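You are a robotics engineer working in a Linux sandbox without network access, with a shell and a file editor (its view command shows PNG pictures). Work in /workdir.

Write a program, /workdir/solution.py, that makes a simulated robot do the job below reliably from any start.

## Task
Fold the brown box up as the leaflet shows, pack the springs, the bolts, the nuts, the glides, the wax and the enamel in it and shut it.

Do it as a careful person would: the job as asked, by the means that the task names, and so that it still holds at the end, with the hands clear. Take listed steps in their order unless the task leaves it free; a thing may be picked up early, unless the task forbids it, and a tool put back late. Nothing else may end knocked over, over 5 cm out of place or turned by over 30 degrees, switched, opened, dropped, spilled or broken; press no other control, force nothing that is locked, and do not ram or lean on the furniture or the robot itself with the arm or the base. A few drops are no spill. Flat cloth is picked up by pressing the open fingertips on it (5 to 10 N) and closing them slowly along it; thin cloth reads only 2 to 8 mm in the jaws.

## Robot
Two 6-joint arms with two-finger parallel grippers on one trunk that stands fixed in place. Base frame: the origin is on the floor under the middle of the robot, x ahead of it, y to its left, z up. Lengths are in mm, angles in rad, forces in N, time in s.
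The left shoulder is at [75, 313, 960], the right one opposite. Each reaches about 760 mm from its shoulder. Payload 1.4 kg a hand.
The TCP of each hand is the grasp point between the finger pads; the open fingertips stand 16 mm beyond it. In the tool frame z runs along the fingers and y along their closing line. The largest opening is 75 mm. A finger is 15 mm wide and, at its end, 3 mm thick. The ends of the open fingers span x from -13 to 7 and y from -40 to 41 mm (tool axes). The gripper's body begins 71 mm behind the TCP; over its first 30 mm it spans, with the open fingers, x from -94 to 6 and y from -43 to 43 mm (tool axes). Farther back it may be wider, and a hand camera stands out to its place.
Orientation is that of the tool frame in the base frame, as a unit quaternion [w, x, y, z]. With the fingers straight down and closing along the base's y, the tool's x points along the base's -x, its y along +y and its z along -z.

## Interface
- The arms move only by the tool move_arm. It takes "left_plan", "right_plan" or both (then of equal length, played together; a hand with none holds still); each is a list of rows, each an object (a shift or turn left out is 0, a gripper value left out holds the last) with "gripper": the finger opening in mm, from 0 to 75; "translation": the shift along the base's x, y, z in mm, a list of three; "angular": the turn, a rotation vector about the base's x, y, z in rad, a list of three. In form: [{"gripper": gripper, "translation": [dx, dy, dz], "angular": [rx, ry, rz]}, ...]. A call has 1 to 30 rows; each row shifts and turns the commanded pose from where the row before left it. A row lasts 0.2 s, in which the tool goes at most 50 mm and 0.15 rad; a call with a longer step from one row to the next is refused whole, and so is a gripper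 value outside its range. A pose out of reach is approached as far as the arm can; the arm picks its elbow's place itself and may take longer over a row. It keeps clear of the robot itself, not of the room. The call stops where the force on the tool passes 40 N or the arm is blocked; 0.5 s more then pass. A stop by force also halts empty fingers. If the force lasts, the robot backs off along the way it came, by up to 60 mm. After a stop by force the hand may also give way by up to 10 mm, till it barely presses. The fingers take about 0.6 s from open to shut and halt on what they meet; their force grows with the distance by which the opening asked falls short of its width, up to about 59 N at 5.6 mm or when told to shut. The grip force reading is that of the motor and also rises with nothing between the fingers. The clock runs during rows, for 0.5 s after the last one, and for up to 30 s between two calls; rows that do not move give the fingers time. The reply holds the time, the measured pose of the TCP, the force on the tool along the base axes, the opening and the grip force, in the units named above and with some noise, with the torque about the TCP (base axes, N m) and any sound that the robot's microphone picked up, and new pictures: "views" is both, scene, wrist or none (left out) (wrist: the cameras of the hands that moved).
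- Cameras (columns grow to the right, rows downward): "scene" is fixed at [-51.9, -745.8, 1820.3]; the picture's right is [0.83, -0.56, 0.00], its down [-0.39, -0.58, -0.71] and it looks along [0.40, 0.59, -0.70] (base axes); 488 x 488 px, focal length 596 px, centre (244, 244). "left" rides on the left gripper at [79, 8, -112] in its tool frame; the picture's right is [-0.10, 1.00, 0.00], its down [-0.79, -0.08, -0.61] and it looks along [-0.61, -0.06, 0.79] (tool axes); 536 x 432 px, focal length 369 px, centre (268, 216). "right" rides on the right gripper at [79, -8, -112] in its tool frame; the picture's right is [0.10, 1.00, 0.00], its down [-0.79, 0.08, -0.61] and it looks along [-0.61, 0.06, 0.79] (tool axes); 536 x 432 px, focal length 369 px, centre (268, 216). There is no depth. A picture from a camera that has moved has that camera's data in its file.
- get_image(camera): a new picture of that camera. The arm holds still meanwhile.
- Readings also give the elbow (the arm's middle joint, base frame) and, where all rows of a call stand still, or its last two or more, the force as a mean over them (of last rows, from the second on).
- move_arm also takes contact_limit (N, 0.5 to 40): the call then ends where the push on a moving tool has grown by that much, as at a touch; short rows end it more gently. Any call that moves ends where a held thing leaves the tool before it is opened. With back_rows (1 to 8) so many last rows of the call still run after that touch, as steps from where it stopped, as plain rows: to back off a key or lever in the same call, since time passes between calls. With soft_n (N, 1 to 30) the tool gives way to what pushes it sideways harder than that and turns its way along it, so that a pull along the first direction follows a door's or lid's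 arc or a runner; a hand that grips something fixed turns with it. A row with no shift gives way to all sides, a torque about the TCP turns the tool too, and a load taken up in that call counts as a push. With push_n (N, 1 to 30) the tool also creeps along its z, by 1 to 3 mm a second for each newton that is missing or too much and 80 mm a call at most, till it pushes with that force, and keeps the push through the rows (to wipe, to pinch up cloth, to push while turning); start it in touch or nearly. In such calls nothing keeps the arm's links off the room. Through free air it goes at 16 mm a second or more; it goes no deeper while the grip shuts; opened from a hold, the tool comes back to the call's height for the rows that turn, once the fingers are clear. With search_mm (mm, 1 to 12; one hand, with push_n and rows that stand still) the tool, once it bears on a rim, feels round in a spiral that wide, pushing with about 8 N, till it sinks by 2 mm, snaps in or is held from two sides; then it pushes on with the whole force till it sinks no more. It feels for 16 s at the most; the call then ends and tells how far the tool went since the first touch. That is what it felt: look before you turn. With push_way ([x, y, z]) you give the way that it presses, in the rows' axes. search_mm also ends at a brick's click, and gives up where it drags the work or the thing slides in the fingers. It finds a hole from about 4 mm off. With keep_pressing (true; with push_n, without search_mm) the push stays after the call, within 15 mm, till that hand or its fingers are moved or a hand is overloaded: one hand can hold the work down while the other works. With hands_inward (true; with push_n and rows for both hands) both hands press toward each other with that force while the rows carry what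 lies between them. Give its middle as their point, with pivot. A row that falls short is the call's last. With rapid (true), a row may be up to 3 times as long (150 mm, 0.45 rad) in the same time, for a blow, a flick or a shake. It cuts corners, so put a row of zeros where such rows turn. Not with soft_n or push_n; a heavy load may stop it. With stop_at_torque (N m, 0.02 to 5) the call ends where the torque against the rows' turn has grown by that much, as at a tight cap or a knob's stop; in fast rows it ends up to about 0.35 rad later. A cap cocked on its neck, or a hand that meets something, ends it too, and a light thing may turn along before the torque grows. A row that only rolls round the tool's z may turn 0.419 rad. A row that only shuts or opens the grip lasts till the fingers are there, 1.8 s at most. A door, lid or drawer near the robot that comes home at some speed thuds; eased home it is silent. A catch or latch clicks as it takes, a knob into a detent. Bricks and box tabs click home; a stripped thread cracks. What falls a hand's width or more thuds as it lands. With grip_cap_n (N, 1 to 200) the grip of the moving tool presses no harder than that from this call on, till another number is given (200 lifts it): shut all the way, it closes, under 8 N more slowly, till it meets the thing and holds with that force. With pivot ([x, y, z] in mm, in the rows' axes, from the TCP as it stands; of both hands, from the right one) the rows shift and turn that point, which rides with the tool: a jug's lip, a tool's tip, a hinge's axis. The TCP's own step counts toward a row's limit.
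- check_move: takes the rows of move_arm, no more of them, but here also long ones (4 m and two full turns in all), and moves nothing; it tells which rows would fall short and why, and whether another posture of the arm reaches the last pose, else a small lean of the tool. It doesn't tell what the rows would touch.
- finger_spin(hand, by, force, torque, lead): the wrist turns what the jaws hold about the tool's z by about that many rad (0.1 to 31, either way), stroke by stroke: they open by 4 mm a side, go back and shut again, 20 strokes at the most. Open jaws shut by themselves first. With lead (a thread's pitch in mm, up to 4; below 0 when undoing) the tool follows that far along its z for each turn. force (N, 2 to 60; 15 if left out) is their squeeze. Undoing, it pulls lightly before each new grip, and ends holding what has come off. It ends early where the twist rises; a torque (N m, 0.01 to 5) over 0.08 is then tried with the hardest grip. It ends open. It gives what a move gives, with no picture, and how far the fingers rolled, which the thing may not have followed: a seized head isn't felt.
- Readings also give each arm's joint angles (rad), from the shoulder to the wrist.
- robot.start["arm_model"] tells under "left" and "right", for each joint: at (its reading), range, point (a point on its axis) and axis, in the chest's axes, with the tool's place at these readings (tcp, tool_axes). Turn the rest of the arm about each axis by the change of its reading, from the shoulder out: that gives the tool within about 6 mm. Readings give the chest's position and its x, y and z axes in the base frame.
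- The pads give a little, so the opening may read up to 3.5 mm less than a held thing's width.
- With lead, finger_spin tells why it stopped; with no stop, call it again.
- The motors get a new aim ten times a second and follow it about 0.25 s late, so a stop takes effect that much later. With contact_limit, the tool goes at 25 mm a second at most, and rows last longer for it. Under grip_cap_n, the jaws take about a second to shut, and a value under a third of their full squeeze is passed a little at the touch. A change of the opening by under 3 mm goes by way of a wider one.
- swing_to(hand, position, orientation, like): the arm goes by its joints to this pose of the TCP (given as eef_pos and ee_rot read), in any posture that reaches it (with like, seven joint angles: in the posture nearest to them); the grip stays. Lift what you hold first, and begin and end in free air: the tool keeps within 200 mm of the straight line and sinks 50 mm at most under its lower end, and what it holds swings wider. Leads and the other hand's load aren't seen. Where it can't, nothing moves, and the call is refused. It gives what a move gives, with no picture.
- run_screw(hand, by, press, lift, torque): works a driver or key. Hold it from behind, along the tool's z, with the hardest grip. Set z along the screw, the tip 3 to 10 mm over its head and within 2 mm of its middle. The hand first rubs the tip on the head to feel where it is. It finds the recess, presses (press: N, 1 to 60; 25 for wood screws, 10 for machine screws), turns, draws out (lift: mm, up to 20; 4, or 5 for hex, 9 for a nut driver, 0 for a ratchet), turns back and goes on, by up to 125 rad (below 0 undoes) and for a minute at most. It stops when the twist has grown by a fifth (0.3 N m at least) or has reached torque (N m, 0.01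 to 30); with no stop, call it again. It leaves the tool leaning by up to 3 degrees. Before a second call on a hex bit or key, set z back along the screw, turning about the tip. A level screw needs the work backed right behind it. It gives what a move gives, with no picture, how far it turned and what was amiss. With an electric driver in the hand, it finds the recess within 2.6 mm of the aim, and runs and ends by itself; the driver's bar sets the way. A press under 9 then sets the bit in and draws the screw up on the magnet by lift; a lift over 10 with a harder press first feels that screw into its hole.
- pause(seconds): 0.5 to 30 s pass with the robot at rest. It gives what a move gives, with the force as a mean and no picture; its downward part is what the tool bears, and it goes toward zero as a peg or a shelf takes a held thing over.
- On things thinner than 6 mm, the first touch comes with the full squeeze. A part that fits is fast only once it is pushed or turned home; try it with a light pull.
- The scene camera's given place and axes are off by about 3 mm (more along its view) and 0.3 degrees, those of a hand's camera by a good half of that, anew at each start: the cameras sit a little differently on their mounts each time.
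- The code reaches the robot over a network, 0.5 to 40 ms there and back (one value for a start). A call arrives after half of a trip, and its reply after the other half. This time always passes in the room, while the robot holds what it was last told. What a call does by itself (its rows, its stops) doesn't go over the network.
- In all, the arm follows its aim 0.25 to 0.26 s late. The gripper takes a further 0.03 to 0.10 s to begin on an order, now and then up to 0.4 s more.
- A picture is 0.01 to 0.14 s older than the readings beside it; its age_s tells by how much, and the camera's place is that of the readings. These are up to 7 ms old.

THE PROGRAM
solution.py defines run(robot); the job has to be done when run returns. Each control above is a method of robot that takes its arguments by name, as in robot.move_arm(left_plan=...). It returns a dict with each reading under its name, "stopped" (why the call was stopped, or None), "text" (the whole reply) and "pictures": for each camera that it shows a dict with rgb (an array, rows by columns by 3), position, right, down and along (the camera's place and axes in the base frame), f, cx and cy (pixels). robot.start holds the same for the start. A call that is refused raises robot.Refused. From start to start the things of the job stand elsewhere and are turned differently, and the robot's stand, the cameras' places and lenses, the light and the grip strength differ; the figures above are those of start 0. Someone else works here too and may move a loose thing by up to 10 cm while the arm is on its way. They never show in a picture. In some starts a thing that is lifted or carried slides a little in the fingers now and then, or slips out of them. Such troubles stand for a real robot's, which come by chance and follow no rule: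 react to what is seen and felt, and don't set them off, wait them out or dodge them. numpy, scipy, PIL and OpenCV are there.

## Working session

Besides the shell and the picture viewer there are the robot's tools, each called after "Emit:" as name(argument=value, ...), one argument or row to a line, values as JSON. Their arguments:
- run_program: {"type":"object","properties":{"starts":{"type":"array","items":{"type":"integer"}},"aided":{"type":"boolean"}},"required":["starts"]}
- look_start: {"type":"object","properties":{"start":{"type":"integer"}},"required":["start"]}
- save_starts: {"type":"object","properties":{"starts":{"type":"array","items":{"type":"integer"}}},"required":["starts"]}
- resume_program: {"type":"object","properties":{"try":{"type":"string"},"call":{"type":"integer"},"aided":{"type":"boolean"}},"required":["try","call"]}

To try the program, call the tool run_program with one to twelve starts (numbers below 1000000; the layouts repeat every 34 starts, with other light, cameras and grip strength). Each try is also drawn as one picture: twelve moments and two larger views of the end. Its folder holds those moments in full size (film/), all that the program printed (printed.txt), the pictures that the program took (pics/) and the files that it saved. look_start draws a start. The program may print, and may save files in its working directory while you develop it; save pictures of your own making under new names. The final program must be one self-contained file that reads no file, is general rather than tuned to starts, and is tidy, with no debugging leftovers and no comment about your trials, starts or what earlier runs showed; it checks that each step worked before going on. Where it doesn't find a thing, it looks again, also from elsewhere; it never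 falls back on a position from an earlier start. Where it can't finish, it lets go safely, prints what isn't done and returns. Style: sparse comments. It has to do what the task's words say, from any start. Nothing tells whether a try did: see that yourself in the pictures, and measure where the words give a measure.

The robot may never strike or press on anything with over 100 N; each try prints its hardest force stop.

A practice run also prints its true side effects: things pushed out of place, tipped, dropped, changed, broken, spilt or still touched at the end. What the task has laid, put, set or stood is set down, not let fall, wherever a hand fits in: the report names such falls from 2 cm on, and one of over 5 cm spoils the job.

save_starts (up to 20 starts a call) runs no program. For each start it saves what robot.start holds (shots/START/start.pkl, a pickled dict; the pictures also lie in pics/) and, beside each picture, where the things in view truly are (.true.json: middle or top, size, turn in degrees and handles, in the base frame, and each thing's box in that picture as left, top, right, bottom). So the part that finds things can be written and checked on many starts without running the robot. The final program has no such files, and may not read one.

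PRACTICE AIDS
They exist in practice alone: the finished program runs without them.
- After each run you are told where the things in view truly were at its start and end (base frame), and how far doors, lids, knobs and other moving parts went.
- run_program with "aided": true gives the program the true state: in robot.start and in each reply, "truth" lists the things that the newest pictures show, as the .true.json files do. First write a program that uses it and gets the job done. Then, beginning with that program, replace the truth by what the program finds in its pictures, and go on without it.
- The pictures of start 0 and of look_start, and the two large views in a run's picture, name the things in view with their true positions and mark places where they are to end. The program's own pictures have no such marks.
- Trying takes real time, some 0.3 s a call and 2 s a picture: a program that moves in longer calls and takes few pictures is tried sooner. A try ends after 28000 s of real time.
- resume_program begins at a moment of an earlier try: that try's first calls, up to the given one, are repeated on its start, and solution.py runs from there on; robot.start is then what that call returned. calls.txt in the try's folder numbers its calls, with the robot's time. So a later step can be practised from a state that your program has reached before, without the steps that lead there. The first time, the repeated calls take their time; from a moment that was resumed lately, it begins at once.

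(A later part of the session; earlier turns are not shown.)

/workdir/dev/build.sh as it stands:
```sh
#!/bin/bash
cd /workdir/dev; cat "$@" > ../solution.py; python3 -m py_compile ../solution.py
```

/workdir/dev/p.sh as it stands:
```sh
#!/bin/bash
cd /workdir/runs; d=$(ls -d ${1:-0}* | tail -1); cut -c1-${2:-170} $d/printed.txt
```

```bash
cd /workdir/dev; cat box.py plan.py
```

```text
def both_halves(half):
    return half + [(-x, y) for x, y in half[::-1]]


def blank():
    """name: parent, hinge point, outward direction and outline, as the blank lies flat."""
    parts = {'base': (None, (0, 0), (0, 1), both_halves([(101.6, -96.6), (101.6, 96.3)])),
             'front': ('base', (0, 96.3), (0, 1), both_halves([(101, 96.3), (101, 149.5)])),
             'top': ('front', (0, 149.5), (0, 1), both_halves([(98.5, 149.5), (98, 156.3)])),
             'inner': ('top', (0, 156.3), (0, 1), both_halves([(97.8, 156.3), (96.8, 206.3)])),
             'back': ('base', (0, -96.6), (0, -1), both_halves([(101, -149.7), (101, -96.6)])),
             'lid': ('back', (0, -149.7), (0, -1), both_halves([(97, -332.5), (97, -149.7)])),
             'flap': ('lid', (0, -332.5), (0, -1), both_halves([(81, -378), (92, -332.5)]))}
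    for side, m in (('near', -1), ('far', 1)):
        def mirrored(points, n=1):
            return [(m * x, n * y) for x, y in points][::m * n]
        parts[side] = ('base', (m * 101.6, 0), (m, 0), mirrored([(101.6, -93.3), (154.7, -93.3), (154.7, 93.3), (101.6, 93.3)]))
        for end, n in (('front', 1), ('back', -1)):
            parts[f'{side} {end} ear'] = (side, (m * 128, n * 93.3), (0, n), mirrored([(104, 93.3), (152.8, 93.3), (152.8, 132), (142.3, 153.1), (104, 153.1)], n))
        parts[side + ' wing'] = ('lid', (m * 97, -255), (m, 0), mirrored([(97, -325.8), (142.3, -310), (142.4, -204), (122.8, -176.5), (108, -163), (97, -156)]))
    return {k: (p, vec(*h, 1.5), vec(*u, 0), np.array(o, float)) for k, (p, h, u, o) in parts.items()}


PARTS = blank()


def frames(angles):
    """Each panel's rotation and shift from the flat blank, for crease angles in degrees."""
    out = {}
    for name, (parent, hinge, u, _) in PARTS.items():
        if parent is None:
            out[name] = np.eye(3), np.zeros(3)
        else:
            R, t = out[parent]
            Q = swivel(np.cross(u, UP), angles[name])
            out[name] = R @ Q, R @ (hinge - Q @ hinge) + t
    return out


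def crease(angles, name):
    """A crease's middle, its flap's direction when unfolded, and the direction that the flap first moves in."""
    parent, hinge, u, _ = PARTS[name]
    R, t = frames(angles)[parent]
    return R @ hinge + t, R @ u, R @ UP


def span(name):
    _, hinge, u, outline = PARTS[name]
    return ((outline - hinge[:2]) @ u[:2]).max()


def grid(xs, ys, zs):
    return np.stack(np.meshgrid(xs, ys, zs), -1).reshape(-1, 3)


FINGER_RIBS = ((16, -6, 3), (6, -16, 5), (-6, -28, 7.5), (-18, -40, 10), (-30, -52, 14), (-45, -82, 20), (-60, -92, 25))
FINGER = np.array([(x, y, z) for z, back, thick in FINGER_RIBS for x in np.linspace(back, 6, 2 + int(-back / 22)) for y in (0, thick)])
PALM = np.r_[grid(np.linspace(-94, 6, 6), np.linspace(-45, 45, 5), (-71, -101)),
             [(-44 + 36 * np.cos(a), 36 * np.sin(a), z) for a in np.arange(8) * np.pi / 4 for z in (-122, -144)],
             grid((25, 48), (0,), (-110,)), grid((67, 99), (-22, 0, 22), (-102, -134))]
HAND_BALLS = np.array([(-6, 0, 0, 18), (-22, 0, -38, 30), (-62, 0, -55, 32), (-44, 0, -125, 42), (35, 0, -110, 14), (60, 0, -114, 14), (83, 0, -118, 24)]
                      + [(x, y, -85, 33) for x in (-20, -68) for y in (-20, 20)])


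def hand_cloud(grip):
    f = FINGER + (0, (grip or 0) / 2, 0)
    f[:, 1] = np.minimum(f[:, 1], 52)
    return np.r_[f, f * (1, -1, 1), PALM]


def arm_balls(side, q, grip=0):
    """Balls (x, y, z, radius) that cover an arm."""
    (_, shoulder, elbow, wrist, roll, _), axes, p, R = chain(side, q)
    across, motor = axes[1], axes[4] * SIGN[side]
    along = turn(across * FORE_BEND) @ unit(wrist - elbow)
    balls = [(*shoulder + (elbow - shoulder) * k, 34) for k in (.4, .55, .7, .85)]
    balls += [(*p + across * k, 36) for p in (elbow, (elbow + wrist - along * 170) / 2, wrist - along * 170) for k in (-20, 20)]
    balls += [(*wrist - along * k, 34) for k in (35, 70, 105, 140)]
    balls += [(*wrist, 42), (*(wrist + roll) / 2 + motor * 30, 40)] + [(*roll + motor * k, 37) for k in (0, 35, 70)]
    hand = HAND_BALLS + (0, 0, 0, (grip or 0) / 3) * (HAND_BALLS[:, 2:3] > -60)
    return np.r_[balls, np.c_[hand[:, :3] @ R.T + p, hand[:, 3]]]


def ball_gap(a, b):
    return (cdist(a[:, :3], b[:, :3]) - a[:, 3:] - b[:, 3]).min()


def panel_gap(points, placed, skip=()):
    gap = 1e3
    for name, (R, t) in placed.items():
        if name not in skip:
            outline = PARTS[name][3]
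            P = (points - t) @ R
            d = np.maximum(np.maximum((*outline.min(0), 0) - P, P - (*outline.max(0), 3)), 0)
            gap = min(gap, np.sqrt((d * d).sum(1).min()))
    return gap


def finger_skin():
    z, back, thick = np.array(FINGER_RIBS[::-1], float).T
    return np.array([(x, y, h) for h in np.arange(16, -50, -2.) for x in np.linspace(np.interp(h, z, back), 6, 5) for y in (0, np.interp(h, z, thick))])


SKIN = finger_skin()


def within(outline, P):
    edge = np.roll(outline, -1, 0) - outline
    side = edge[:, 0] * (P[:, 1, None] - outline[:, 1]) - edge[:, 1] * (P[:, 0, None] - outline[:, 0])
    return (side >= 0).all(1) | (side <= 0).all(1)


def touching(placed, name, spot, R, force, face=1):
    """The way in which a closed hand, its tip over a spot of the flat blank, bears on that panel's outer (1) or inner (-1) face."""
    Q, t = placed[name]
    skin = np.r_[SKIN, SKIN * (1, -1, 1)]
    P = (skin - TIP) @ R.T @ Q + (*spot, 0)
    k = np.argmax(np.where(within(PARTS[name][3], P), P[:, 2] * face, -1e3))
    return Way(Q @ (*P[k, :2], 1.5 - 1.5 * face) + t, R, 0, Q[:, 2] * face * force, skin[k])


class Planner:
    """Rates hand poses by the room (mm) that they leave to joint limits, the robot's stand, the leaflet and the box."""

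    def __init__(self, rig, board):
        self.rig, self.board = rig, board

    def room(self, s, w, placed, skip=(), clear_of_tip=34):
        rig = self.rig
        q, tau, margin = rig.joints(s, w, 1)
        if margin < 0:
            return margin * 100 - 20, None
        aimed = q + tau / STIFF
        cloud = arm_balls(s, q, w.grip)
        if w.force.any():
            cloud = np.r_[cloud, arm_balls(s, aimed, w.grip)]
            margin = min(margin, ik(s, *fk(s, aimed))[1])
        stand = (np.hypot(np.maximum(cloud[:, 0] - 162, 0), np.maximum(cloud[:, 2] - 893, 0)) - cloud[:, 3]).min()
        hand = hand_cloud(w.grip)
        hand = hand[hand[:, 2] < 16 - clear_of_tip] @ w.R.T + w.tcp()
        world = hand @ rig.F.T + rig.o - self.board
        leaflet = (200 + .3 * world[:, 2] - world[:, 0])[abs(world[:, 1]) < 260].min(initial=99)
        room = min(margin * 100, stand - 6, leaflet - 5, hand[:, 2].min() - 3, panel_gap(hand, placed, skip) - 2)
        return room, cloud

    def rate(self, s, path, **kw):
        """Least room along a list of (way, panel frames), and the points that the arm sweeps."""
        least, clouds = 15, []
        for w, placed in path:
            room, cloud = self.room(s, w, placed, **kw)
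            least = min(least, room)
            if cloud is None or least < -5:
                return min(least, -6), None
            clouds.append(cloud)
        return least, np.concatenate(clouds)

    def best(self, options, **kw):
        """options: (cost, side, path, payload); gives the workable ones, best first, with room and swept points."""
        rated = []
        for cost, s, path, payload in sorted(options, key=lambda o: o[0]):
            if len(rated) >= 24 and 15 - cost < sorted(r[0] for r in rated)[-24]:
                break
            room, cloud = self.rate(s, path, **kw)
            if cloud is not None:
                rated.append((room - cost, room, cost, s, cloud, payload))
        return sorted(rated, key=lambda r: -r[0])

    def holds(self, s, spots, shapes, force):
        """Ways of pressing a closed hand on one of the spots, clear of the box in all its shapes."""
        out = []
        for spot in spots:
            away = self.rig.F.T @ (self.rig.F @ spot + self.rig.o - (60, 300 * SIGN[s], 0))
            bearing = np.degrees(np.arctan2(away[1], away[0]))
            for tilt, off in [(0, 0)] + [(t, o) for t in (15, 28, 38, 47) for o in (-70, -35, 0, 35, 70)]:
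                for roll in (-90, -45, 0, 45, 90):
                    R = swivel(np.cross(level(bearing + off), UP), tilt) @ aim(-UP, level(bearing + 180 + roll))
                    if R[2, 0] > .3:
                        continue
                    w = Way(spot, R, 0, (0, 0, -force), (-6 * np.clip(R[2, 0] * 8, -1, 1), 0, 16))
                    room, cloud = self.room(s, w, shapes[0], clear_of_tip=20)
                    if room > 0:
                        hand = hand_cloud(0)
                        hand = hand[hand[:, 2] < -4] @ R.T + w.tcp()
                        room = min(room, 15, *[panel_gap(hand, placed) - 2 for placed in shapes])
                        out.append((room, tilt / 15, w, cloud))
        return out

    def pair(self, options, spots, shapes, force, **kw):
        """The best worker out of the options, with a way for the other hand to hold the blank meanwhile.

        spots(payload) lists (cost, place) for the holding hand."""
        best, known = (-1e9,), {}
        for score, room, cost, s, cloud, payload in self.best(options, **kw)[:24]:
            if score < best[0]:
                break
            for price, spot in spots(payload):
                key = (s, *spot)
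                if score - price < best[0]:
                    continue
                if key not in known:
                    known[key] = self.holds(OTHER[s], [vec(*spot)], shapes, force)
                for space, lean, w, points in known[key]:
                    if min(room, space) - cost - price - lean > best[0]:
                        apart = (ball_gap(cloud, points) - 12) / 1.5
                        least = min(room, space, apart)
                        best = max(best, (least - cost - price - lean - 20 * (least < 0), least, s, payload, w), key=lambda b: b[0])
        if len(best) == 1 or best[1] < -3:
            raise Trouble('no room for the hands')
        return best[1:]
```

```bash
cd /workdir/dev; cat steps.py aided.py main.py harness.py state.py raw.py
```

```text
def lowest_corner(R):
    return -6 * np.clip(R[2, 0] * 8, -1, 1)


class Job:
    def __init__(self, robot):
        self.robot = robot
        self.rig = Rig(robot)
        self.angle = {name: 0. for name in PARTS}
        self.board = vec(0, 0, 0)

    @property
    def planner(self):
        return Planner(self.rig, self.board)

    def shape(self, **changes):
        return frames({**self.angle, **changes})

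    def rest_way(self, s):
        p = self.rig.F.T @ (vec(340, 370 if s == 'left' else -270, 930) - self.rig.o)
        return Way(p, self.rig.F.T @ DOWN)

    def aside(self, s, w):
        """The same pose, moved toward the arm's own side of the table."""
        rig = self.rig
        p = rig.F @ w.p + rig.o - (60, 300 * SIGN[s], 0)
        shift = SIGN[s] * np.clip(-SIGN[s] * p[1] - 40, 0, 150)
        yaw = np.arctan2(p[1] + shift, p[0]) - np.arctan2(p[1], p[0])
        return w.but(p=w.p + rig.F[1] * shift, R=rz(yaw) @ w.R)

    def travel(self, s, w, height=100, **kw):
        """Up, out to the arm's own side, across, and in again to a pose above w."""
        rig = self.rig
        now = rig.here(s)
        start = now.by(UP * max(0, height - now.p[2]))
        if s in rig.lost:
            rig.go({s: start})
            rig.regain(s)
        end = w.slack().but(p=w.tcp() + w.R @ TIP, at=TIP)
        end = end.by(UP * max(0, height - end.p[2]))
        ways = [start]
        for _ in range(2):
            a, b = (self.aside(s, start), self.aside(s, end)) if _ else (start, end)
            q0, q1 = rig.joints(s, a)[0], rig.joints(s, b)[0]
            n = int(abs(q1 - q0).max() / .25) + 1
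            ways = [start, a]
            for k in range(1, n):
                p, R = fk(s, q0 + (q1 - q0) * k / n)
                p = rig.F.T @ (p + R @ TIP - rig.o)
                ways.append(Way((*p[:2], a.p[2] + (b.p[2] - a.p[2]) * k / n), rig.F.T @ R, w.grip))
            ways += [b, end]
            other = arm_balls(OTHER[s], rig.q(OTHER[s]))
            gaps = [ball_gap(arm_balls(s, rig.joints(s, v, 1)[0]), other) for v in ways]
            if min(gaps) > min(gaps[0], gaps[-1], 60) - 2:
                break
        return rig.go({s: [v for v, u in zip(ways, ways[1:] + [None]) if v is not u]}, **kw)

    def park(self, s):
        if np.linalg.norm(self.rig.here(s).p - self.rest_way(s).p) > 25:
            self.travel(s, self.rest_way(s))

    def hold(self, s, w):
        self.park(OTHER[s])
        self.travel(s, w, grip_cap_n=10)
        self.rig.reach(s, w.slack().by(UP * 8), tol=2, step=25)
        self.rig.go({s: [w.slack(), w]}, step=6, rot=.04, rest=2)

    def unhold(self, s, w):
        self.park(OTHER[s])
        self.rig.go({s: [w.slack(), w.slack().by(UP * 15)]}, step=8, rot=.05)

    def lean_on(self, s, ways, held, **kw):
        """Moves the working hand while the holding hand takes up half of its sideways push."""
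        hands = {s: ways, OTHER[s]: [held.but(force=held.force - w.force * (.5, .5, 0)) for w in ways]}
        for _ in range(4):
            if self.rig.go(hands, **{'step': 6, 'rot': .05, **kw}):
                return
            if not self.rig.let_slip():
                break
            hands = {side: path[-1] for side, path in hands.items()}
        raise Trouble('stopped')

    def trace(self, s, way, marks, held, cap=7, bear=8):
        """Follows a path against the card, adding the sideways push that it takes and riding up over what bears too hard."""
        rig, extra, lift = self.rig, vec(0, 0, 0), 0
        for a, b in zip(marks, marks[1:]):
            ways = [way(k).by(UP * lift) for k in np.linspace(a, b, 3)[1:]]
            self.lean_on(s, [w.but(force=w.force + extra) for w in ways], held, step=4, rest=1)
            w = ways[-1]
            rig.show(f'{b:.1f} extra {extra} lift {lift:.1f}', s)
            if b % 1 == 0 and (b < 20 or b > 140): self.look(s)
            lag = (w.p - rig.here(s, w.at, True).p) * (1, 1, 0)
            if np.linalg.norm(lag) > 22:
                raise Trouble('the card does not give')
            total = w.force + extra + .15 * lag
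            extra = total * min(1, cap / np.hypot(*total[:2]).clip(.1)) ** vec(1, 1, 0) - w.force
            lift = max(0, lift + (-rig.push(s, w.at)[2] - bear) / 3)
        return w.but(force=w.force + extra)

    def flap_options(self, name, make, marks, shape_at, places, tilts):
        """Closed-finger poses along a flap's crease: make(place, R, tilt) gives the way for each fold angle."""
        u = crease(self.angle, name)[1]
        axis = np.cross(u, UP)
        shapes = {deg: shape_at(deg) for deg in marks}
        for s in SIGN:
            for place in places:
                for facing in (1, -1):
                    for lean in (0, -12, 12, -24, 24):
                        for tilt in tilts:
                            way = make(place, swivel(u, lean) @ aim(-UP, axis * facing), tilt)
                            yield abs(lean) / 6 + abs(tilt - tilts[0]) / 3 + abs(place) / 40, s, [(way(deg), shapes[deg]) for deg in marks] + [(way(marks[0], 0).by(UP * 100), shapes[marks[0]])], (place, way)

    def hold_spots(self, name, depths):
        H, u, _ = crease(self.angle, name)
        axis = np.cross(u, UP)

        def spots(payload):
            for depth in depths:
                for across in (0, -30, 30, -60, 60):
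                    if abs(across - payload[0]) <= 45:
                        yield abs(across - payload[0]) / 8, tuple(np.round(H - u * depth + axis * across + UP * 1.5, 1))
        return spots

    def raise_edge(self, name, depths, top=32, force=7):
        """Lifts a flat flap by its cut edge. The finger leans ahead of the card, or the edge would slip off its tip."""
        H, u, _ = crease(self.angle, name)
        axis, L = np.cross(u, UP), span(name)
        ahead = -5
        if name == 'front':
            L, ahead = 109.5, 2

        def make(place, R0, tilt):
            at = (lowest_corner(R0), -np.sign(R0[:, 1] @ u) * 3, 13.5)

            def way(deg, f=force, down=0):
                edge = H + axis * place + swivel(axis, deg) @ (L * u + 1.5 * UP)
                return Way(edge, swivel(axis, max(tilt, deg + ahead)) @ R0, 0, -u * f - UP * down, at)
            return way

        def shape_at(deg):
            return self.shape(**{name: deg})
        options = self.flap_options(name, make, (0, top), shape_at, (0, -25, 25) if name == 'front' else (0, -30, 30, -60, 60), (6, 12, 18, 24))
        room, s, (place, way), held = self.planner.pair(options, self.hold_spots(name, depths), [shape_at(0)], 18, skip=[name, 'top', 'inner'])
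        print('raise', name, s, f'room {room:.1f} place', place, 'z', way(0).R[:, 2] * 57, 'x', way(0).R[:, 0], 'hold', held.p, held.R[:, 2] * 57, held.R[:, 0])
        rig = self.rig
        self.hold(OTHER[s], held)
        self.travel(s, way(0).by(u * 7), grip_cap_n=10)
        self.look(s)
        rig.reach(s, way(0, 0).by(u * 7 + UP * 6), step=20); rig.show('pre', s)
        self.lean_on(s, [way(0, 0).by(u * 6), way(0, 0, 3).by(u * 6)], held, step=3, rest=2); rig.show('down', s)
        self.lean_on(s, [way(0, force + 1, 3)], held, rest=3); rig.show('push', s)
        for deg in np.linspace(0, top, 4)[1:]:
            self.lean_on(s, [way(deg - top / 6), way(deg)], held, step=3, rot=.03, rest=2); rig.show(f'{deg:.0f}', s)
            if (rig.here(s, way(0).at, True).p - way(deg).p) @ u < -12:
                break
        else:
            rig.wait(8)
        back = [way(deg * k, f * force) for k, f in ((.8, .6), (.6, .3), (.45, 0))]
        self.lean_on(s, back + [back[-1].by(u * 12), back[-1].by(u * 14 + UP * 25)], held, step=5, rot=.04)
        self.look(s)
        self.unhold(OTHER[s], held)

    def fold_over(self, name, depths, final=154):
        """Pushes a raised flap up and over, far enough for it to spring back to upright."""
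        H, u, _ = crease(self.angle, name)
        axis, L, start = np.cross(u, UP), span(name), self.angle[name]

        def make(place, R0, tilt):
            x, face = lowest_corner(R0), -np.sign(R0[:, 1] @ u)
            flat = 102 + tilt

            def way(deg, f=5):
                Q, R = swivel(axis, deg), swivel(axis, tilt) @ R0
                force = f * (Q @ UP if deg > 90 else -u)
                if deg > flat:
                    return Way(H + axis * place + Q @ ((L - 15) * u - 1.5 * UP), R, 0, force, (x, face * 2, 16))
                depth = min(15, L * np.sin(np.radians(start)) + max(0, deg - 50) / 4)
                return Way(H + axis * place + Q @ (L * u - 1.5 * UP), R, 0, force, (x, face * (3 + .21 * depth), 16 - depth))
            return way

        def shape_at(deg):
            return self.shape(**{name: deg})
        options = self.flap_options(name, make, (start, 90, final), shape_at, (0, -30, 30, -60, 60), (0, 8, 16, 24))
        room, s, (place, way), held = self.planner.pair(options, self.hold_spots(name, depths), [shape_at(90), shape_at(final)], 18, skip=[name])
        print('over', name, s, f'room {room:.1f} place', place, 'z', way(0).R[:, 2] * 57, 'x', way(0).R[:, 0], 'hold', held.p, held.R[:, 2] * 57, held.R[:, 0])
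        rig = self.rig
        self.hold(OTHER[s], held)
        self.travel(s, way(start).by(u * 9), grip_cap_n=10)
        self.look(s)
        rig.reach(s, way(start, 0).by(u * 9 + UP), step=20, tol=1.5); rig.show('pre', s)
        self.lean_on(s, [way(deg, 6) for deg in np.linspace(start, max(start, 70), 6)], held, rest=1); rig.show('70', s)
        self.trace(s, lambda deg: way(deg, np.interp(deg, (90, 130, final), (4, 4, 10))), [max(start, 70), 85, 100, 112, 124, 134, 142, 148, final, final], held, bear=14)
        deg, f = final, 5
        rig.wait(15); rig.show('dwelt', s)
        self.look(s)
        self.lean_on(s, [way(deg, f * (deg - 90) / 90) for deg in np.linspace(final - 8, 90, 5)] + [way(90, 0).by(u * 14), way(90, 0).by(u * 14 + UP * 40)], held, step=10)
        self.look(s)
        self.unhold(OTHER[s], held)

    def fold_ear(self, name, final=142):
        side, hinge, u, _ = PARTS[name]
        m, n, start = np.sign(hinge[0]), u[1], self.angle[name]
        shapes = {}

        def shape_at(deg):
            if deg not in shapes:
                shapes[deg] = self.shape(**{name: deg})
            return shapes[deg]

        def options():
            for s in SIGN:
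                for yaw in range(0, 360, 30):
                    for tilt, toward in [(0, 0)] + [(t, b) for t in (15, 30) for b in (45, 90, 135, 180)]:
                        lead = level(toward) * (-m, -n, 0)
                        R = swivel(np.cross(lead, UP), tilt) @ aim(-UP, level(yaw))

                        def way(deg, f=1, R=R):
                            spot = m * np.interp(deg, (90, final), (130, 113)), hinge[1] + n * 49
                            return touching(shape_at(deg), name, spot, R, f * (deg - start) / 100)
                        path = [(way(deg), shape_at(deg)) for deg in (final, 90, start)]
                        high = (2 * path[0][0].p[2] + path[1][0].p[2]) / 3 - 18
                        yield high / 4 + tilt / 20, s, path, way
        spots = [(0, (x, -n * y, 3)) for x in (0, -m * 40) for y in (0, 40)]
        room, s, way, held = self.planner.pair(options(), lambda _: spots, [shape_at(90), shape_at(final)], 18, skip=[name], clear_of_tip=0)
        print('ear', name, s, f'room {room:.1f} z', way(0).R[:, 2] * 57, 'x', way(0).R[:, 0], 'contact', way(90).p[2], way(final).p[2], 'hold', held.p, held.R[:, 2] * 57, held.R[:, 0])
        rig = self.rig
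        self.hold(OTHER[s], held)
        out = -shape_at(start)[name][0][:, 2]
        self.travel(s, way(start).by(out * 9), grip_cap_n=10)
        self.look(s)
        rig.reach(s, way(start).by(out * 9), step=20, tol=2); rig.show('pre', s)
        self.lean_on(s, [way(deg) for deg in np.linspace(start, final, 13)[1:]], held, rest=2); rig.show('over', s)
        rig.wait(12)
        self.look(s)
        self.lean_on(s, [way(deg, max(0, deg - 90) / 60) for deg in np.linspace(final - 10, 70, 8)] + [way(70, 0).by(UP * 50)], held, step=10)
        self.look(s)
        self.unhold(OTHER[s], held)

    def roll_front(self):
        """Pushes the raised inner wall up and over the ears; the outer finger takes the front wall along, and the jaws shut on both."""
        rig = self.rig
        Y = vec(0, 1, 0)
        front, bend = self.angle['front'], self.angle['top'] + self.angle['inner']
        Q, t = self.shape()['inner']
        depth = min(16, (Q @ (0, 206.3, 0) + t)[2] - 4)
        # front wall, both top creases, tilt, opening, push along y and z
        marks = np.array([(front, bend, 10, 0, -2, 0), (front + 12, bend + 12, 18, 0, -3, 0), (55, 16, 28, 0, -2, 1), (90, 14, 30, 0, -2, 0), (91, 30, 30, 32, -3, -1), (91, 50, 32, 60, -3, -2),
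                          (91, 72, 32, 56, -2, -3), (90, 92, 28, 48, -2, -4), (90, 114, 12, 44, -1, -4), (90, 136, 0, 32, -1, -3), (90, 160, 0, 20, -2, -1), (90, 180, 0, 8, -3, 0)], float)
        marks[:, :2] = np.maximum(marks[:, :2], marks[0, :2])

        def shape_at(k):
            a, b = [np.interp(k, range(len(marks)), marks[:, i]) for i in (0, 1)]
            top = min(max(b / 2, b - 12), 90)
            return self.shape(front=a, top=top, inner=b - top)

        def make(place, R0):
            face = -np.sign(R0[1, 1])

            def way(k):
                _, _, tilt, grip, fy, fz = [np.interp(k, range(len(marks)), c) for c in marks.T]
                R, (Q, t) = rx(-np.radians(tilt)) @ R0, shape_at(k)['inner']
                grip = 4 * round(grip / 4)
                if np.degrees(np.arctan2(Q[2, 1], Q[1, 1])) % 360 < 102 - tilt:
                    return Way(Q @ (place, 206.3, 0) + t, R, grip, (0, fy, fz), (lowest_corner(R0), face * (grip / 2 + 3 + .21 * depth), 16 - depth))
                return Way(Q @ (place, 206.3 - depth, -1.5) + t, R, grip, (0, fy, fz), (lowest_corner(R0), face * (grip / 2 + 1.5), 14.5))
            return way
        half = self.shape(front=90, top=90)

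        def options():
            for s in SIGN:
                for place in (0, -25, 25):
                    for facing in (1, -1):
                        for lean in (0, -12, 12, -24, 24):
                            way = make(place, swivel(Y, lean) @ aim(-UP, (facing, 0, 0)))
                            yield abs(lean) / 6 + abs(place) / 10, s, [(way(k), shape_at(k)) for k in (0, 3, 6, 11)], way
        spots = [(0, (x, y, 3)) for x in (0, -30, 30) for y in (-45, -20)]
        room, s, way, held = self.planner.pair(options(), lambda _: spots, [half], 20, skip=['inner', 'top', 'front'])
        print('front', s, f'room {room:.1f} z', way(0).R[:, 2] * 57, 'x', way(0).R[:, 0], way(0).p, 'hold', held.p, held.R[:, 2] * 57, held.R[:, 0])
        self.hold(OTHER[s], held)
        self.travel(s, way(0).by(Y * 9), grip_cap_n=30)
        self.look(s)
        rig.reach(s, way(0).slack().by(Y * 9), step=20, tol=1.5); rig.show('pre', s)
        end = self.trace(s, way, np.r_[0:6:.5, 6:11.1:.25], held)
        end = end.but(p=end.tcp(), at=(0, 0, 0))
        self.lean_on(s, [end.but(grip=0)], held, rest=8); rig.show('shut', s)
        self.look(s)
        self.lean_on(s, [end.slack().but(grip=30)], held, rest=4)
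        self.lean_on(s, [end.slack().but(grip=30).by(UP * 60)], held, step=15)
        self.look(s)
        self.unhold(OTHER[s], held)

    def seat_side(self, side):
        """Presses on the top edge of an ear till it stands on the floor, which brings its side wall upright."""
        rig, m = self.rig, np.sign(PARTS[side][1][0])
        now, upright = self.shape(), self.shape(**{side: 91})

        def options():
            for s in SIGN:
                for end, n in (('front', 1), ('back', -1)):
                    name = f'{side} {end} ear'
                    for facing in (1, -1):
                        for tilt in (0, -15, 15):
                            R = ry(np.radians(tilt)) @ aim(-UP, (0, facing, 0))
                            ways = [Way(Q @ (m * 152.8, n * 122, 1.5) + t, R, 0) for Q, t in (now[name], upright[name])]
                            yield abs(tilt) / 5 + abs(self.angle[name] - 90) / 3, s, [(ways[1], upright)], ways
        _, room, _, s, _, (above, down) = self.planner.best(options())[0]
        print('seat', side, s, room, above.p, down.p)
        self.park(OTHER[s])
        self.travel(s, above, grip_cap_n=10)
        rig.reach(s, above.by(UP * 6), tol=1.5, step=20)
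        rig.go({s: [above, down.but(force=(0, 0, -5))]}, step=3, rest=6); rig.show('seated', s)
        self.look(s)
        rig.go({s: [down, down.by(UP * 25)]}, step=5)
        self.look(s)


NAMES = {'near': 'right side', 'far': 'left side', 'front': 'front wall', 'top': 'wall top', 'inner': 'inner wall', 'back': 'back wall', 'lid': 'lid', 'flap': 'lid flap',
         'near wing': 'right lid wing', 'far wing': 'left lid wing', **{f'{a} {e} ear': f'{b} {e} ear' for a, b in (('near', 'right'), ('far', 'left')) for e in ('front', 'back')}}


def look(self, s):
    rig = self.rig
    rig.last = self.robot.move_arm(**{s + '_plan': [{}]}, views='both')
    T = self.robot.truth
    was = dict(self.angle)
    for k, n in NAMES.items():
        if n in T: self.angle[k] = T[n]['now']
    b = T['brown box']
    print(self.robot.n, 'look', b['centre'], b['yaw'], b['tilt'], {k: v for k, v in self.angle.items() if abs(v - was[k]) > .6})
    rig.o, rig.F = vec(*b['centre'][:2], 751), rz(np.radians(b['yaw'] + 180))


Job.look = look


def dev_job(robot):
    job = Job(robot)
    if STATE:
        job.__dict__.update(STATE['job']); job.rig.__dict__.update(STATE['rig'])
    else:
        b = robot.truth['brown box']
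        job.board = job.rig.o = vec(*b['centre'][:2], 751)
        job.rig.F = rz(np.radians(b['yaw'] + 180))
        job.rig.cal = {s: vec(*CALS[{410: 1, 360: 11}[b['centre'][0]]][s]) for s in SIGN}
    return job


def play(job, steps):
    names = list(steps)
    for name in names[names.index(STATE['label']) + 1 if STATE else 0:]:
        steps[name]()
        job.robot.mark(name, state=dict(n=job.robot.n, truth=job.robot.truth, label=name, job={k: v for k, v in job.__dict__.items() if k not in ('robot', 'rig')},
                                        rig={k: v for k, v in job.rig.__dict__.items() if k not in ('robot', 'last', 'goal')}))
        print('== checkpoint', name, job.robot.n)


def run(robot):
    job = dev_job(robot)
    across = (150, 125, 100)
    play(job, dict(
        far_up=lambda: job.raise_edge('far', across),
        near_up=lambda: job.raise_edge('near', across),
        far_over=lambda: job.fold_over('far', across),
        near_over=lambda: job.fold_over('near', across),
        ear1=lambda: job.fold_ear('far front ear'),
        ear2=lambda: job.fold_ear('near back ear'),
        ear3=lambda: job.fold_ear('near front ear'),
        ear4=lambda: job.fold_ear('far back ear'),
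        seat1=lambda: job.seat_side('far'),
        seat2=lambda: job.seat_side('near'),
        inner_up=lambda: job.raise_edge('front', (140, 115), top=36, force=6),
        front=job.roll_front,
    ))


import pickle as _pk


class _Logged:
    def __init__(self, robot):
        self._r = robot
        self.start = robot.start
        self.Refused = robot.Refused
        self._f = open('log.pkl', 'wb')
        self.n = 0
        self.truth = {}
        if STATE: self.n, self.truth = STATE['n'], STATE['truth']
        self._note('start', {}, robot.start)

    def _note(self, name, kw, out):
        o = dict(out)
        o['pictures'] = {c: {**{k: v for k, v in p.items() if k != 'rgb'}, 'png': cv2.imencode('.png', p['rgb'])[1]}
                         for c, p in out.get('pictures', {}).items()}
        self.last_truth = out.get('truth', []) or []
        for t in self.last_truth:
            self.truth[t['name'].replace('brown box ', '')] = t
        _pk.dump((self.n, name, kw, o), self._f)
        self._f.flush()
        for k in out:
            if 'sound' in k or 'heard' in k: print('   HEARD', self.n, k, out[k])

    def mark(self, label, **data):
        _pk.dump((self.n, 'mark', dict(label=label, **data), {}), self._f)
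        self._f.flush()

    def __getattr__(self, name):
        fn = getattr(self._r, name)

        def call(**kw):
            out = fn(**kw)
            self.n += 1
            self._note(name, kw, out)
            return out
        return call


def checkpoint(rig, label):
    rig.robot.mark(label, state=dict(n=rig.robot.n, truth=rig.robot.truth, label=label, rig={k: v for k, v in rig.__dict__.items() if k not in ('robot', 'last', 'goal')}))
    print('== checkpoint', label, rig.robot.n)


def stages(rig, *steps):
    names = [f.__name__ for f in steps]
    if STATE: rig.__dict__.update(STATE['rig'])
    for f in steps[names.index(STATE['label']) + 1 if STATE else 0:]:
        f(rig)
        checkpoint(rig, f.__name__)


_run = run


def run(robot):
    np.set_printoptions(precision=1, suppress=True, linewidth=200)
    _run(_Logged(robot))

STATE = None


def st(robot, o, label=''):
    o = robot.move_arm(left_plan=[{}], views='both')
    T = robot.truth
    print(label, o['left_grip_width'], o['left_finger_force'], o['left_contact_force'], o['left_eef_pos'], T['brown box']['centre'], {k: T[k]['now'] for k in ('front wall', 'wall top', 'inner wall', 'left side', 'right side') if k in T})


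def run(robot):
    def mv(label, rows, **kw):
        o = robot.move_arm(left_plan=rows, **kw)
        if o['stopped']: print(o['stopped'])
        st(robot, o, label)
    mv('open', [{'gripper': 26, 'translation': [0, -1.5, 1]}] * 2 + [{}])
    mv('lean', [{'angular': [.05, 0, 0]}] * 4 + [{}] * 2, pivot=[0, 12, 13])
    mv('shut', [{'gripper': 0}], grip_cap_n=25)
    for k in range(4):
        mv('roll', [{'angular': [-.025, 0, 0]}] * 2 + [{}] * 2, pivot=[0, 5, 13])
    mv('hard', [{'gripper': 0}] * 3, grip_cap_n=200)
    mv('down', [{'translation': [0, 0, -2]}] * 2 + [{}])
    mv('open', [{'gripper': 35}] * 4)
```

View /workdir/start0/pics/000_scene.png

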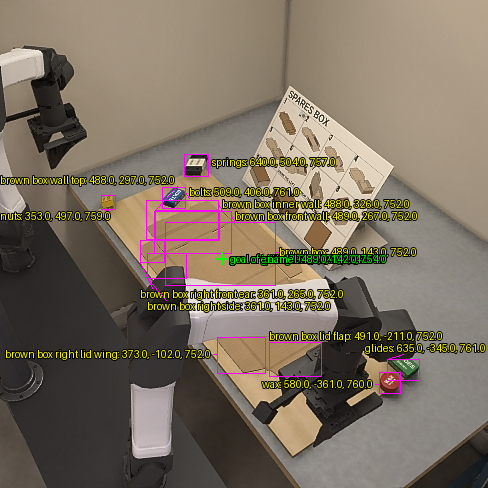

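```bash
cd /workdir; ls runs | tail -8; ls runs/039*; ls pics; cat dev/tools.py dev/v.py dev/mkstate.py; dev/p.sh 039 250
```

```text
032_start1
033_start1
034_start1
035_start1
036_start1
037_start1
038_start1
039_start1
calls.txt
film
film.png
log.pkl
pics
printed.txt
solution.py
m.png
s0.png
import sys,pickle,glob,cv2,numpy as np
sys.path.insert(0,'/workdir/dev')
np.set_printoptions(precision=1,suppress=True,linewidth=200)
def rundir(r):
    r=str(r)
    return sorted(glob.glob(f'/workdir/runs/{r}*'))[-1] if not r.startswith('/') else r
def load(r):
    d=rundir(r) if not glob.glob(f'/workdir/runs/{r}') else f'/workdir/runs/{r}'
    f=open(d+'/log.pkl','rb');out=[]
    while True:
        try: n,name,kw,o=pickle.load(f)
        except EOFError: break
        for p in o.get('pictures',{}).values(): p['rgb']=cv2.imdecode(p.pop('png'),1)
        out.append((n,name,kw,o))
    return out
def sheet(ims,cols=3,scale=1.,out='/workdir/pics/m.png',labels=None):
    ims=[cv2.resize(i,None,fx=scale,fy=scale,interpolation=cv2.INTER_AREA if scale<1 else cv2.INTER_CUBIC) for i in ims]
    h=max(i.shape[0] for i in ims);w=max(i.shape[1] for i in ims)
    W=np.zeros((h*((len(ims)+cols-1)//cols),w*cols,3),np.uint8)
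    for k,i in enumerate(ims):
        if i.ndim==2: i=np.dstack([i]*3)
        i=np.ascontiguousarray(i)
        if labels: cv2.putText(i,str(labels[k]),(3,14),0,.5,(255,255,0),1,cv2.LINE_AA)
        W[(k//cols)*h:(k//cols)*h+i.shape[0],(k%cols)*w:(k%cols)*w+i.shape[1]]=i
    cv2.imwrite(out,W[...,::-1])
from tools import *
run,cam,cols,scale=sys.argv[1],sys.argv[2],int(sys.argv[3]),float(sys.argv[4])
L=load(run);want=[int(a) for a in sys.argv[5:]]
S=[(f'{n}{c[0]}',p['rgb']) for n,_,_,o in L[1:] for c,p in o.get('pictures',{}).items() if c[0] in cam and (not want or n in want)]
print([l for l,_ in S]);sheet([i for _,i in S],cols,scale,labels=[l for l,_ in S])
from tools import *
import base64
if len(sys.argv)<3: open('state.py','w').write('\nSTATE = None\n')
else:
    st=[kw['state'] for n,name,kw,o in load(sys.argv[1]) if name=='mark' and kw['label']==sys.argv[2]][-1]
    open('state.py','w').write(f'\nimport pickle, base64\nSTATE = pickle.loads(base64.b64decode({base64.b64encode(pickle.dumps(st))!r}))\n');print('resume',rundir(sys.argv[1]),st['n'])
open 25.3 3.4 [-2.1, 3.3, 1.2] [414.1, 132.3, 795.3] [414.0, 57.0, 752.0] {'front wall': 90.4, 'wall top': 97.1, 'inner wall': 54.0, 'left side': 91.4, 'right side': 91.4}
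lean 27.3 9.4 [-1.2, 2.4, 2.4] [413.8, 132.6, 793.3] [414.0, 57.0, 752.0] {'front wall': 90.5, 'wall top': 97.3, 'inner wall': 60.2, 'left side': 91.4, 'right side': 91.4}
shut 25.7 21.8 [2.8, 1.1, 4.9] [413.7, 132.6, 793.5] [414.0, 57.0, 752.0] {'front wall': 90.6, 'wall top': 93.6, 'inner wall': 65.2, 'left side': 91.4, 'right side': 91.3}
roll 21.1 23.5 [-2.0, 3.7, 8.4] [414.1, 134.2, 794.0] [414.0, 57.0, 752.0] {'front wall': 90.6, 'wall top': 82.5, 'inner wall': 81.3, 'left side': 91.3, 'right side': 91.3}
roll 16.2 21.9 [-4.4, 6.5, 3.1] [414.3, 135.8, 794.4] [414.0, 57.0, 752.0] {'front wall': 90.6, 'wall top': 73.2, 'inner wall': 96.3, 'left side': 91.3, 'right side': 91.2}
roll 12.6 21.6 [3.1, 3.2, 7.6] [414.3, 137.3, 795.0] [414.0, 57.0, 752.0] {'front wall': 90.5, 'wall top': 69.1, 'inner wall': 105.1, 'left side': 91.3, 'right side': 91.2}
roll 8.9 22.3 [1.1, 1.2, 7.0] [414.6, 139.5, 795.0] [414.0, 57.0, 752.0] {'front wall': 90.4, 'wall top': 69.5, 'inner wall': 110.5, 'left side': 91.4, 'right side': 91.2}
hard 8.7 50.0 [1.2, 1.9, 6.8] [414.6, 139.4, 795.0] [414.0, 57.0, 752.0] {'front wall': 90.4, 'wall top': 69.2, 'inner wall': 110.8, 'left side': 91.3, 'right side': 91.2}
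down 8.7 49.4 [-3.3, 4.3, 11.7] [414.3, 139.4, 793.9] [414.0, 57.0, 752.0] {'front wall': 90.4, 'wall top': 69.2, 'inner wall': 110.8, 'left side': 91.3, 'right side': 91.2}
open 34.6 0.5 [0.0, 0.0, 1.7] [415.6, 130.9, 791.1] [414.0, 57.0, 752.0] {'front wall': 86.8, 'wall top': 67.6, 'inner wall': 80.1, 'left side': 91.3, 'right side': 91.2}
```

```bash
cd /workdir/dev; cat > raw.py <<'EOF'


def st(robot, o, label=''):
    o = robot.move_arm(left_plan=[{}], views='both')
    T = robot.truth
    print(label, o['left_grip_width'], o['left_finger_force'], o['left_contact_force'], o['left_eef_pos'], T['brown box']['centre'], {k: T[k]['now'] for k in ('front wall', 'wall top', 'inner wall') if k in T})


def run(robot):
    def mv(label, rows, **kw):
        o = robot.move_arm(left_plan=rows, **kw)
        if o['stopped']: print(o['stopped'])
        st(robot, o, label)
    mv('open', [{'gripper': 26, 'translation': [0, -1.5, 1]}] * 2 + [{}])
    mv('lean', [{'angular': [.05, 0, 0]}] * 4 + [{}] * 2, pivot=[0, 12, 13])
    mv('shut', [{'gripper': 0}], grip_cap_n=25)
    mv('roll', [{'angular': [-.025, 0, 0]}] * 8 + [{}] * 2, pivot=[0, 5, 13])
    for cap in (12, 7, 4):
        mv(f'cap {cap}', [{'gripper': 0}] * 6, grip_cap_n=cap)
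    mv('down', [{'translation': [0, 0, -2]}] * 3 + [{}] * 2)
    mv('cap 12', [{'gripper': 0}] * 6, grip_cap_n=12)
    mv('down', [{'translation': [0, 0, -2]}] * 3 + [{}] * 2)
    mv('open', [{'gripper': 35}] * 4)
EOF
python3 mkstate.py; ./build.sh kin.py state.py raw.py harness.py
```

```text
(no output)
```

Emit:
resume_program(
  try="036_start1",
  call=239,
  aided=true,
)

```text
start 1: the program ran to its end; ended at 701 s after 22 calls; force stops 0; side effects: spares box is still touched; picture: runs/040_start1/film.png
truly, at the start (base frame, mm): brown box middle [410.0, 52.0, 752.0], turned -180.0 degrees; springs middle [481.0, 409.0, 758.0], turned 53.0 degrees; brown box inside top [410.0, 50.0, 754.0], turned -180.0 degrees; bolts middle [496.0, 303.0, 761.0], turned -168.0 degrees; nuts middle [306.0, 376.0, 760.0], turned -105.0 degrees; glides middle [439.0, -501.0, 750.0], turned 39.0 degrees; wax middle [327.0, -497.0, 749.0], turned 58.0 degrees; enamel middle [229.0, -350.0, 756.0], turned 42.0 degrees; brown box right side middle [282.0, 52.0, 752.0], turned to 0.0 degrees (shut 90.0, open 0.0); brown box right front ear middle [282.0, 174.0, 752.0], turned to -0.0 degrees (shut 90.0, open 0.0); brown box right back ear middle [282.0, -71.0, 752.0], turned to 0.0 degrees (shut 90.0, open 0.0); brown box front wall middle [410.0, 175.0, 752.0], turned to -0.0 degrees (shut 90.0, open 0.0); brown box lid flap middle [410.0, -303.0, 752.0], turned to 0.0 degrees (shut 90.0, open 0.0); brown box wall top middle [410.0, 205.0, 752.0], turned to 0.0 degrees (shut 90.0, open 0.0); brown box inner wall middle [410.0, 234.0, 752.0], turned to 0.0 degrees (shut 90.0, open 0.0); packing board middle [410.0, -30.0, 745.0], turned -90.0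 degrees
truly, at the end (base frame, mm): brown box middle [414.0, 57.0, 752.0], turned -179.0 degrees; springs middle [481.0, 410.0, 758.0], turned 53.0 degrees; brown box inside top [414.0, 55.0, 754.0], turned -179.0 degrees; bolts middle [496.0, 303.0, 761.0], turned -168.0 degrees; nuts middle [306.0, 376.0, 760.0], turned -105.0 degrees; glides middle [439.0, -501.0, 750.0], turned 39.0 degrees; wax middle [327.0, -497.0, 749.0], turned 58.0 degrees; brown box inner wall middle [413.0, 147.0, 781.0], turned to 99.6 degrees (shut 90.0, open 0.0); brown box front wall middle [413.0, 154.0, 779.0], turned to 89.6 degrees (shut 90.0, open 0.0); brown box wall top middle [413.0, 150.0, 806.0], turned to 79.5 degrees (shut 90.0, open 0.0); packing board middle [410.0, -29.0, 745.0], turned -90.0 degrees; brown box left back ear middle [486.0, -37.0, 778.0], turned to 87.8 degrees (shut 90.0, open 0.0); brown box back wall middle [415.0, -66.0, 753.0], turned to 0.1 degrees (shut 90.0, open 0.0); brown box left side middle [515.0, 58.0, 779.0], turned to 91.3 degrees (shut 90.0, open 0.0); brown box right back ear middle [343.0, -37.0, 778.0], turned to 89.6 degrees (shut 90.0, open 0.0); brown box right side middle [313.0, 56.0, 779.0], turned to 91.2 degrees (shut 90.0, open 0.0)
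truly, parts that move: brown box right side turns from 90 (shut) to 0 (open) degrees: 0 at the start, 0 to 91.4 on the way, 91.2 at the end; brown box right front ear turns from 90 (shut) to 0 (open) degrees: -0 at the start, -0 to -0 on the way, -0 at the end; brown box right back ear turns from 90 (shut) to 0 (open) degrees: 0 at the start, 0 to 89.6 on the way, 89.6 at the end; brown box front wall turns from 90 (shut) to 0 (open) degrees: -0 at the start, -0 to 90.6 on the way, 89.6 at the end; brown box lid flap turns from 90 (shut) to 0 (open) degrees: 0 at the start, 0 to 0 on the way, 0 at the end; brown box wall top turns from 90 (shut) to 0 (open) degrees: 0 at the start, 0 to 97.6 on the way, 79.5 at the end; brown box inner wall turns from 90 (shut) to 0 (open) degrees: 0 at the start, 0 to 110.6 on the way, 99.6 at the end; brown box left back ear turns from 90 (shut) to 0 (open) degrees: 87.8 at the start, 87.8 to 87.8 on the way, 87.8 at the end
open 27.7 1.3 [-2.2, 4.2, 1.7] [414.2, 132.1, 794.7] [414.0, 57.0, 752.0] {'front wall': 89.7, 'wall top': 96.8, 'inner wall': 52.7}
lean 29.4 2.3 [1.6, 0.5, 0.7] [414.0, 133.4, 793.9] [414.0, 57.0, 752.0] {'front wall': 88.8, 'wall top': 91.4, 'inner wall': 66.4}
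shut 23.6 21.1 [2.8, 2.4, 3.9] [413.8, 133.2, 794.3] [414.0, 57.0, 752.0] {'front wall': 90.6, 'wall top': 84.2, 'inner wall': 78.6}
roll 8.8 24.3 [-3.5, 3.8, 2.3] [414.4, 139.2, 795.5] [414.0, 57.0, 752.0] {'front wall': 90.4, 'wall top': 69.5, 'inner wall': 110.6}
cap 12 9.0 11.0 [-2.6, 3.2, 3.2] [414.2, 138.9, 795.5] [414.0, 57.0, 752.0] {'front wall': 90.4, 'wall top': 69.7, 'inner wall': 110.4}
cap 7 9.3 6.1 [-3.3, 3.5, 3.0] [414.3, 139.0, 795.5] [414.0, 57.0, 752.0] {'front wall': 90.4, 'wall top': 72.1, 'inner wall': 108.0}
cap 4 9.3 5.6 [-1.9, 3.8, 3.1] [414.3, 139.0, 795.5] [414.0, 57.0, 752.0] {'front wall': 90.4, 'wall top': 72.4, 'inner wall': 107.8}
   HEARD 15 heard click, click
down 9.4 6.5 [-1.3, 1.0, 9.3] [414.2, 139.2, 793.0] [414.0, 57.0, 752.0] {'front wall': 90.4, 'wall top': 79.7, 'inner wall': 100.7}
cap 12 9.3 9.8 [-3.9, 2.8, 9.0] [414.2, 139.3, 792.5] [414.0, 57.0, 752.0] {'front wall': 90.4, 'wall top': 79.7, 'inner wall': 100.7}
down 9.3 9.2 [-1.1, 2.1, 12.3] [414.1, 139.1, 788.5] [414.0, 57.0, 752.0] {'front wall': 90.4, 'wall top': 79.7, 'inner wall': 100.7}
open 35.5 0.0 [-0.2, 0.9, 1.4] [414.9, 133.1, 784.2] [414.0, 57.0, 752.0] {'front wall': 89.6, 'wall top': 79.5, 'inner wall': 99.6}
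```

```bash
cd /workdir/dev; cat > raw.py <<'EOF'


def st(robot, o, label=''):
    o = robot.move_arm(left_plan=[{}], views='both')
    T = robot.truth
    print(label, o['left_grip_width'], o['left_finger_force'], o['left_contact_force'], o['left_eef_pos'], T['brown box']['centre'], {k: T[k]['now'] for k in ('front wall', 'wall top', 'inner wall') if k in T})


def run(robot):
    def mv(label, rows, **kw):
        o = robot.move_arm(left_plan=rows, **kw)
        if o['stopped']: print(o['stopped'])
        st(robot, o, label)
    mv('up', [{'translation': [0, 0, 15]}] * 4 + [{'gripper': 0}, {'angular': [0, 0, .3]}, {'angular': [0, 0, .3], 'translation': [0, 3, 0]}, {'angular': [0, 0, .3]}, {'angular': [0, 0, .3]}, {'angular': [0, 0, .3]}] + [{}] * 2)
    for k in range(6):
        mv('down', [{'translation': [0, 0, -2.5 if k else -6]}] * 2 + [{}] * 2)
    mv('up', [{'translation': [0, 0, 15]}] * 6)
EOF
./build.sh kin.py state.py raw.py harness.py; tail -3 ../runs/040_start1/calls.txt
```

```text
259 698.7 s move_arm
260 700.3 s move_arm
261 701.1 s move_arm
```

View /workdir/runs/040_start1/film.png

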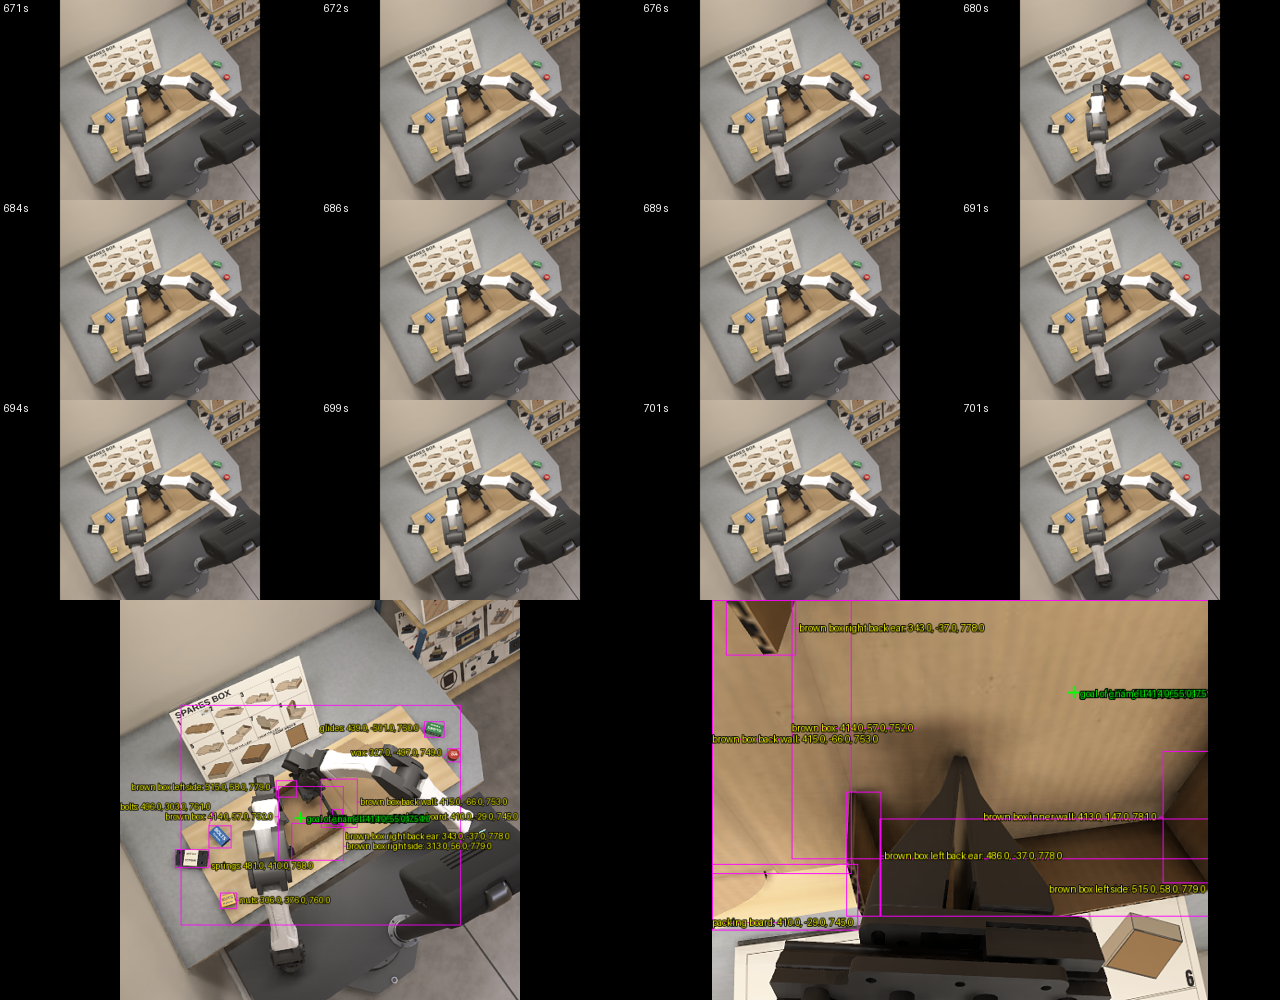

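```bash
cd /workdir/dev; cat > raw.py <<'EOF'


def st(robot, o, label=''):
    o = robot.move_arm(left_plan=[{}], views='both')
    T = robot.truth
    print(label, o['left_grip_width'], o['left_finger_force'], o['left_contact_force'], o['left_eef_pos'], T['brown box']['centre'], {k: T[k]['now'] for k in ('front wall', 'wall top', 'inner wall') if k in T})


def run(robot):
    def mv(label, rows, **kw):
        o = robot.move_arm(left_plan=rows, **kw)
        if o['stopped']: print(o['stopped'])
        st(robot, o, label)
    mv('up', [{'translation': [0, 1, 15]}] * 4 + [{'gripper': 0}] + [{}] * 2)
    for k in range(5):
        mv('down', [{'translation': [0, 0, -1.5 if k else -8]}] * 2 + [{}] * 2)
    mv('up', [{'translation': [0, 0, 15]}] * 6)
EOF
./build.sh kin.py state.py raw.py harness.py
```

```text
(no output)
```

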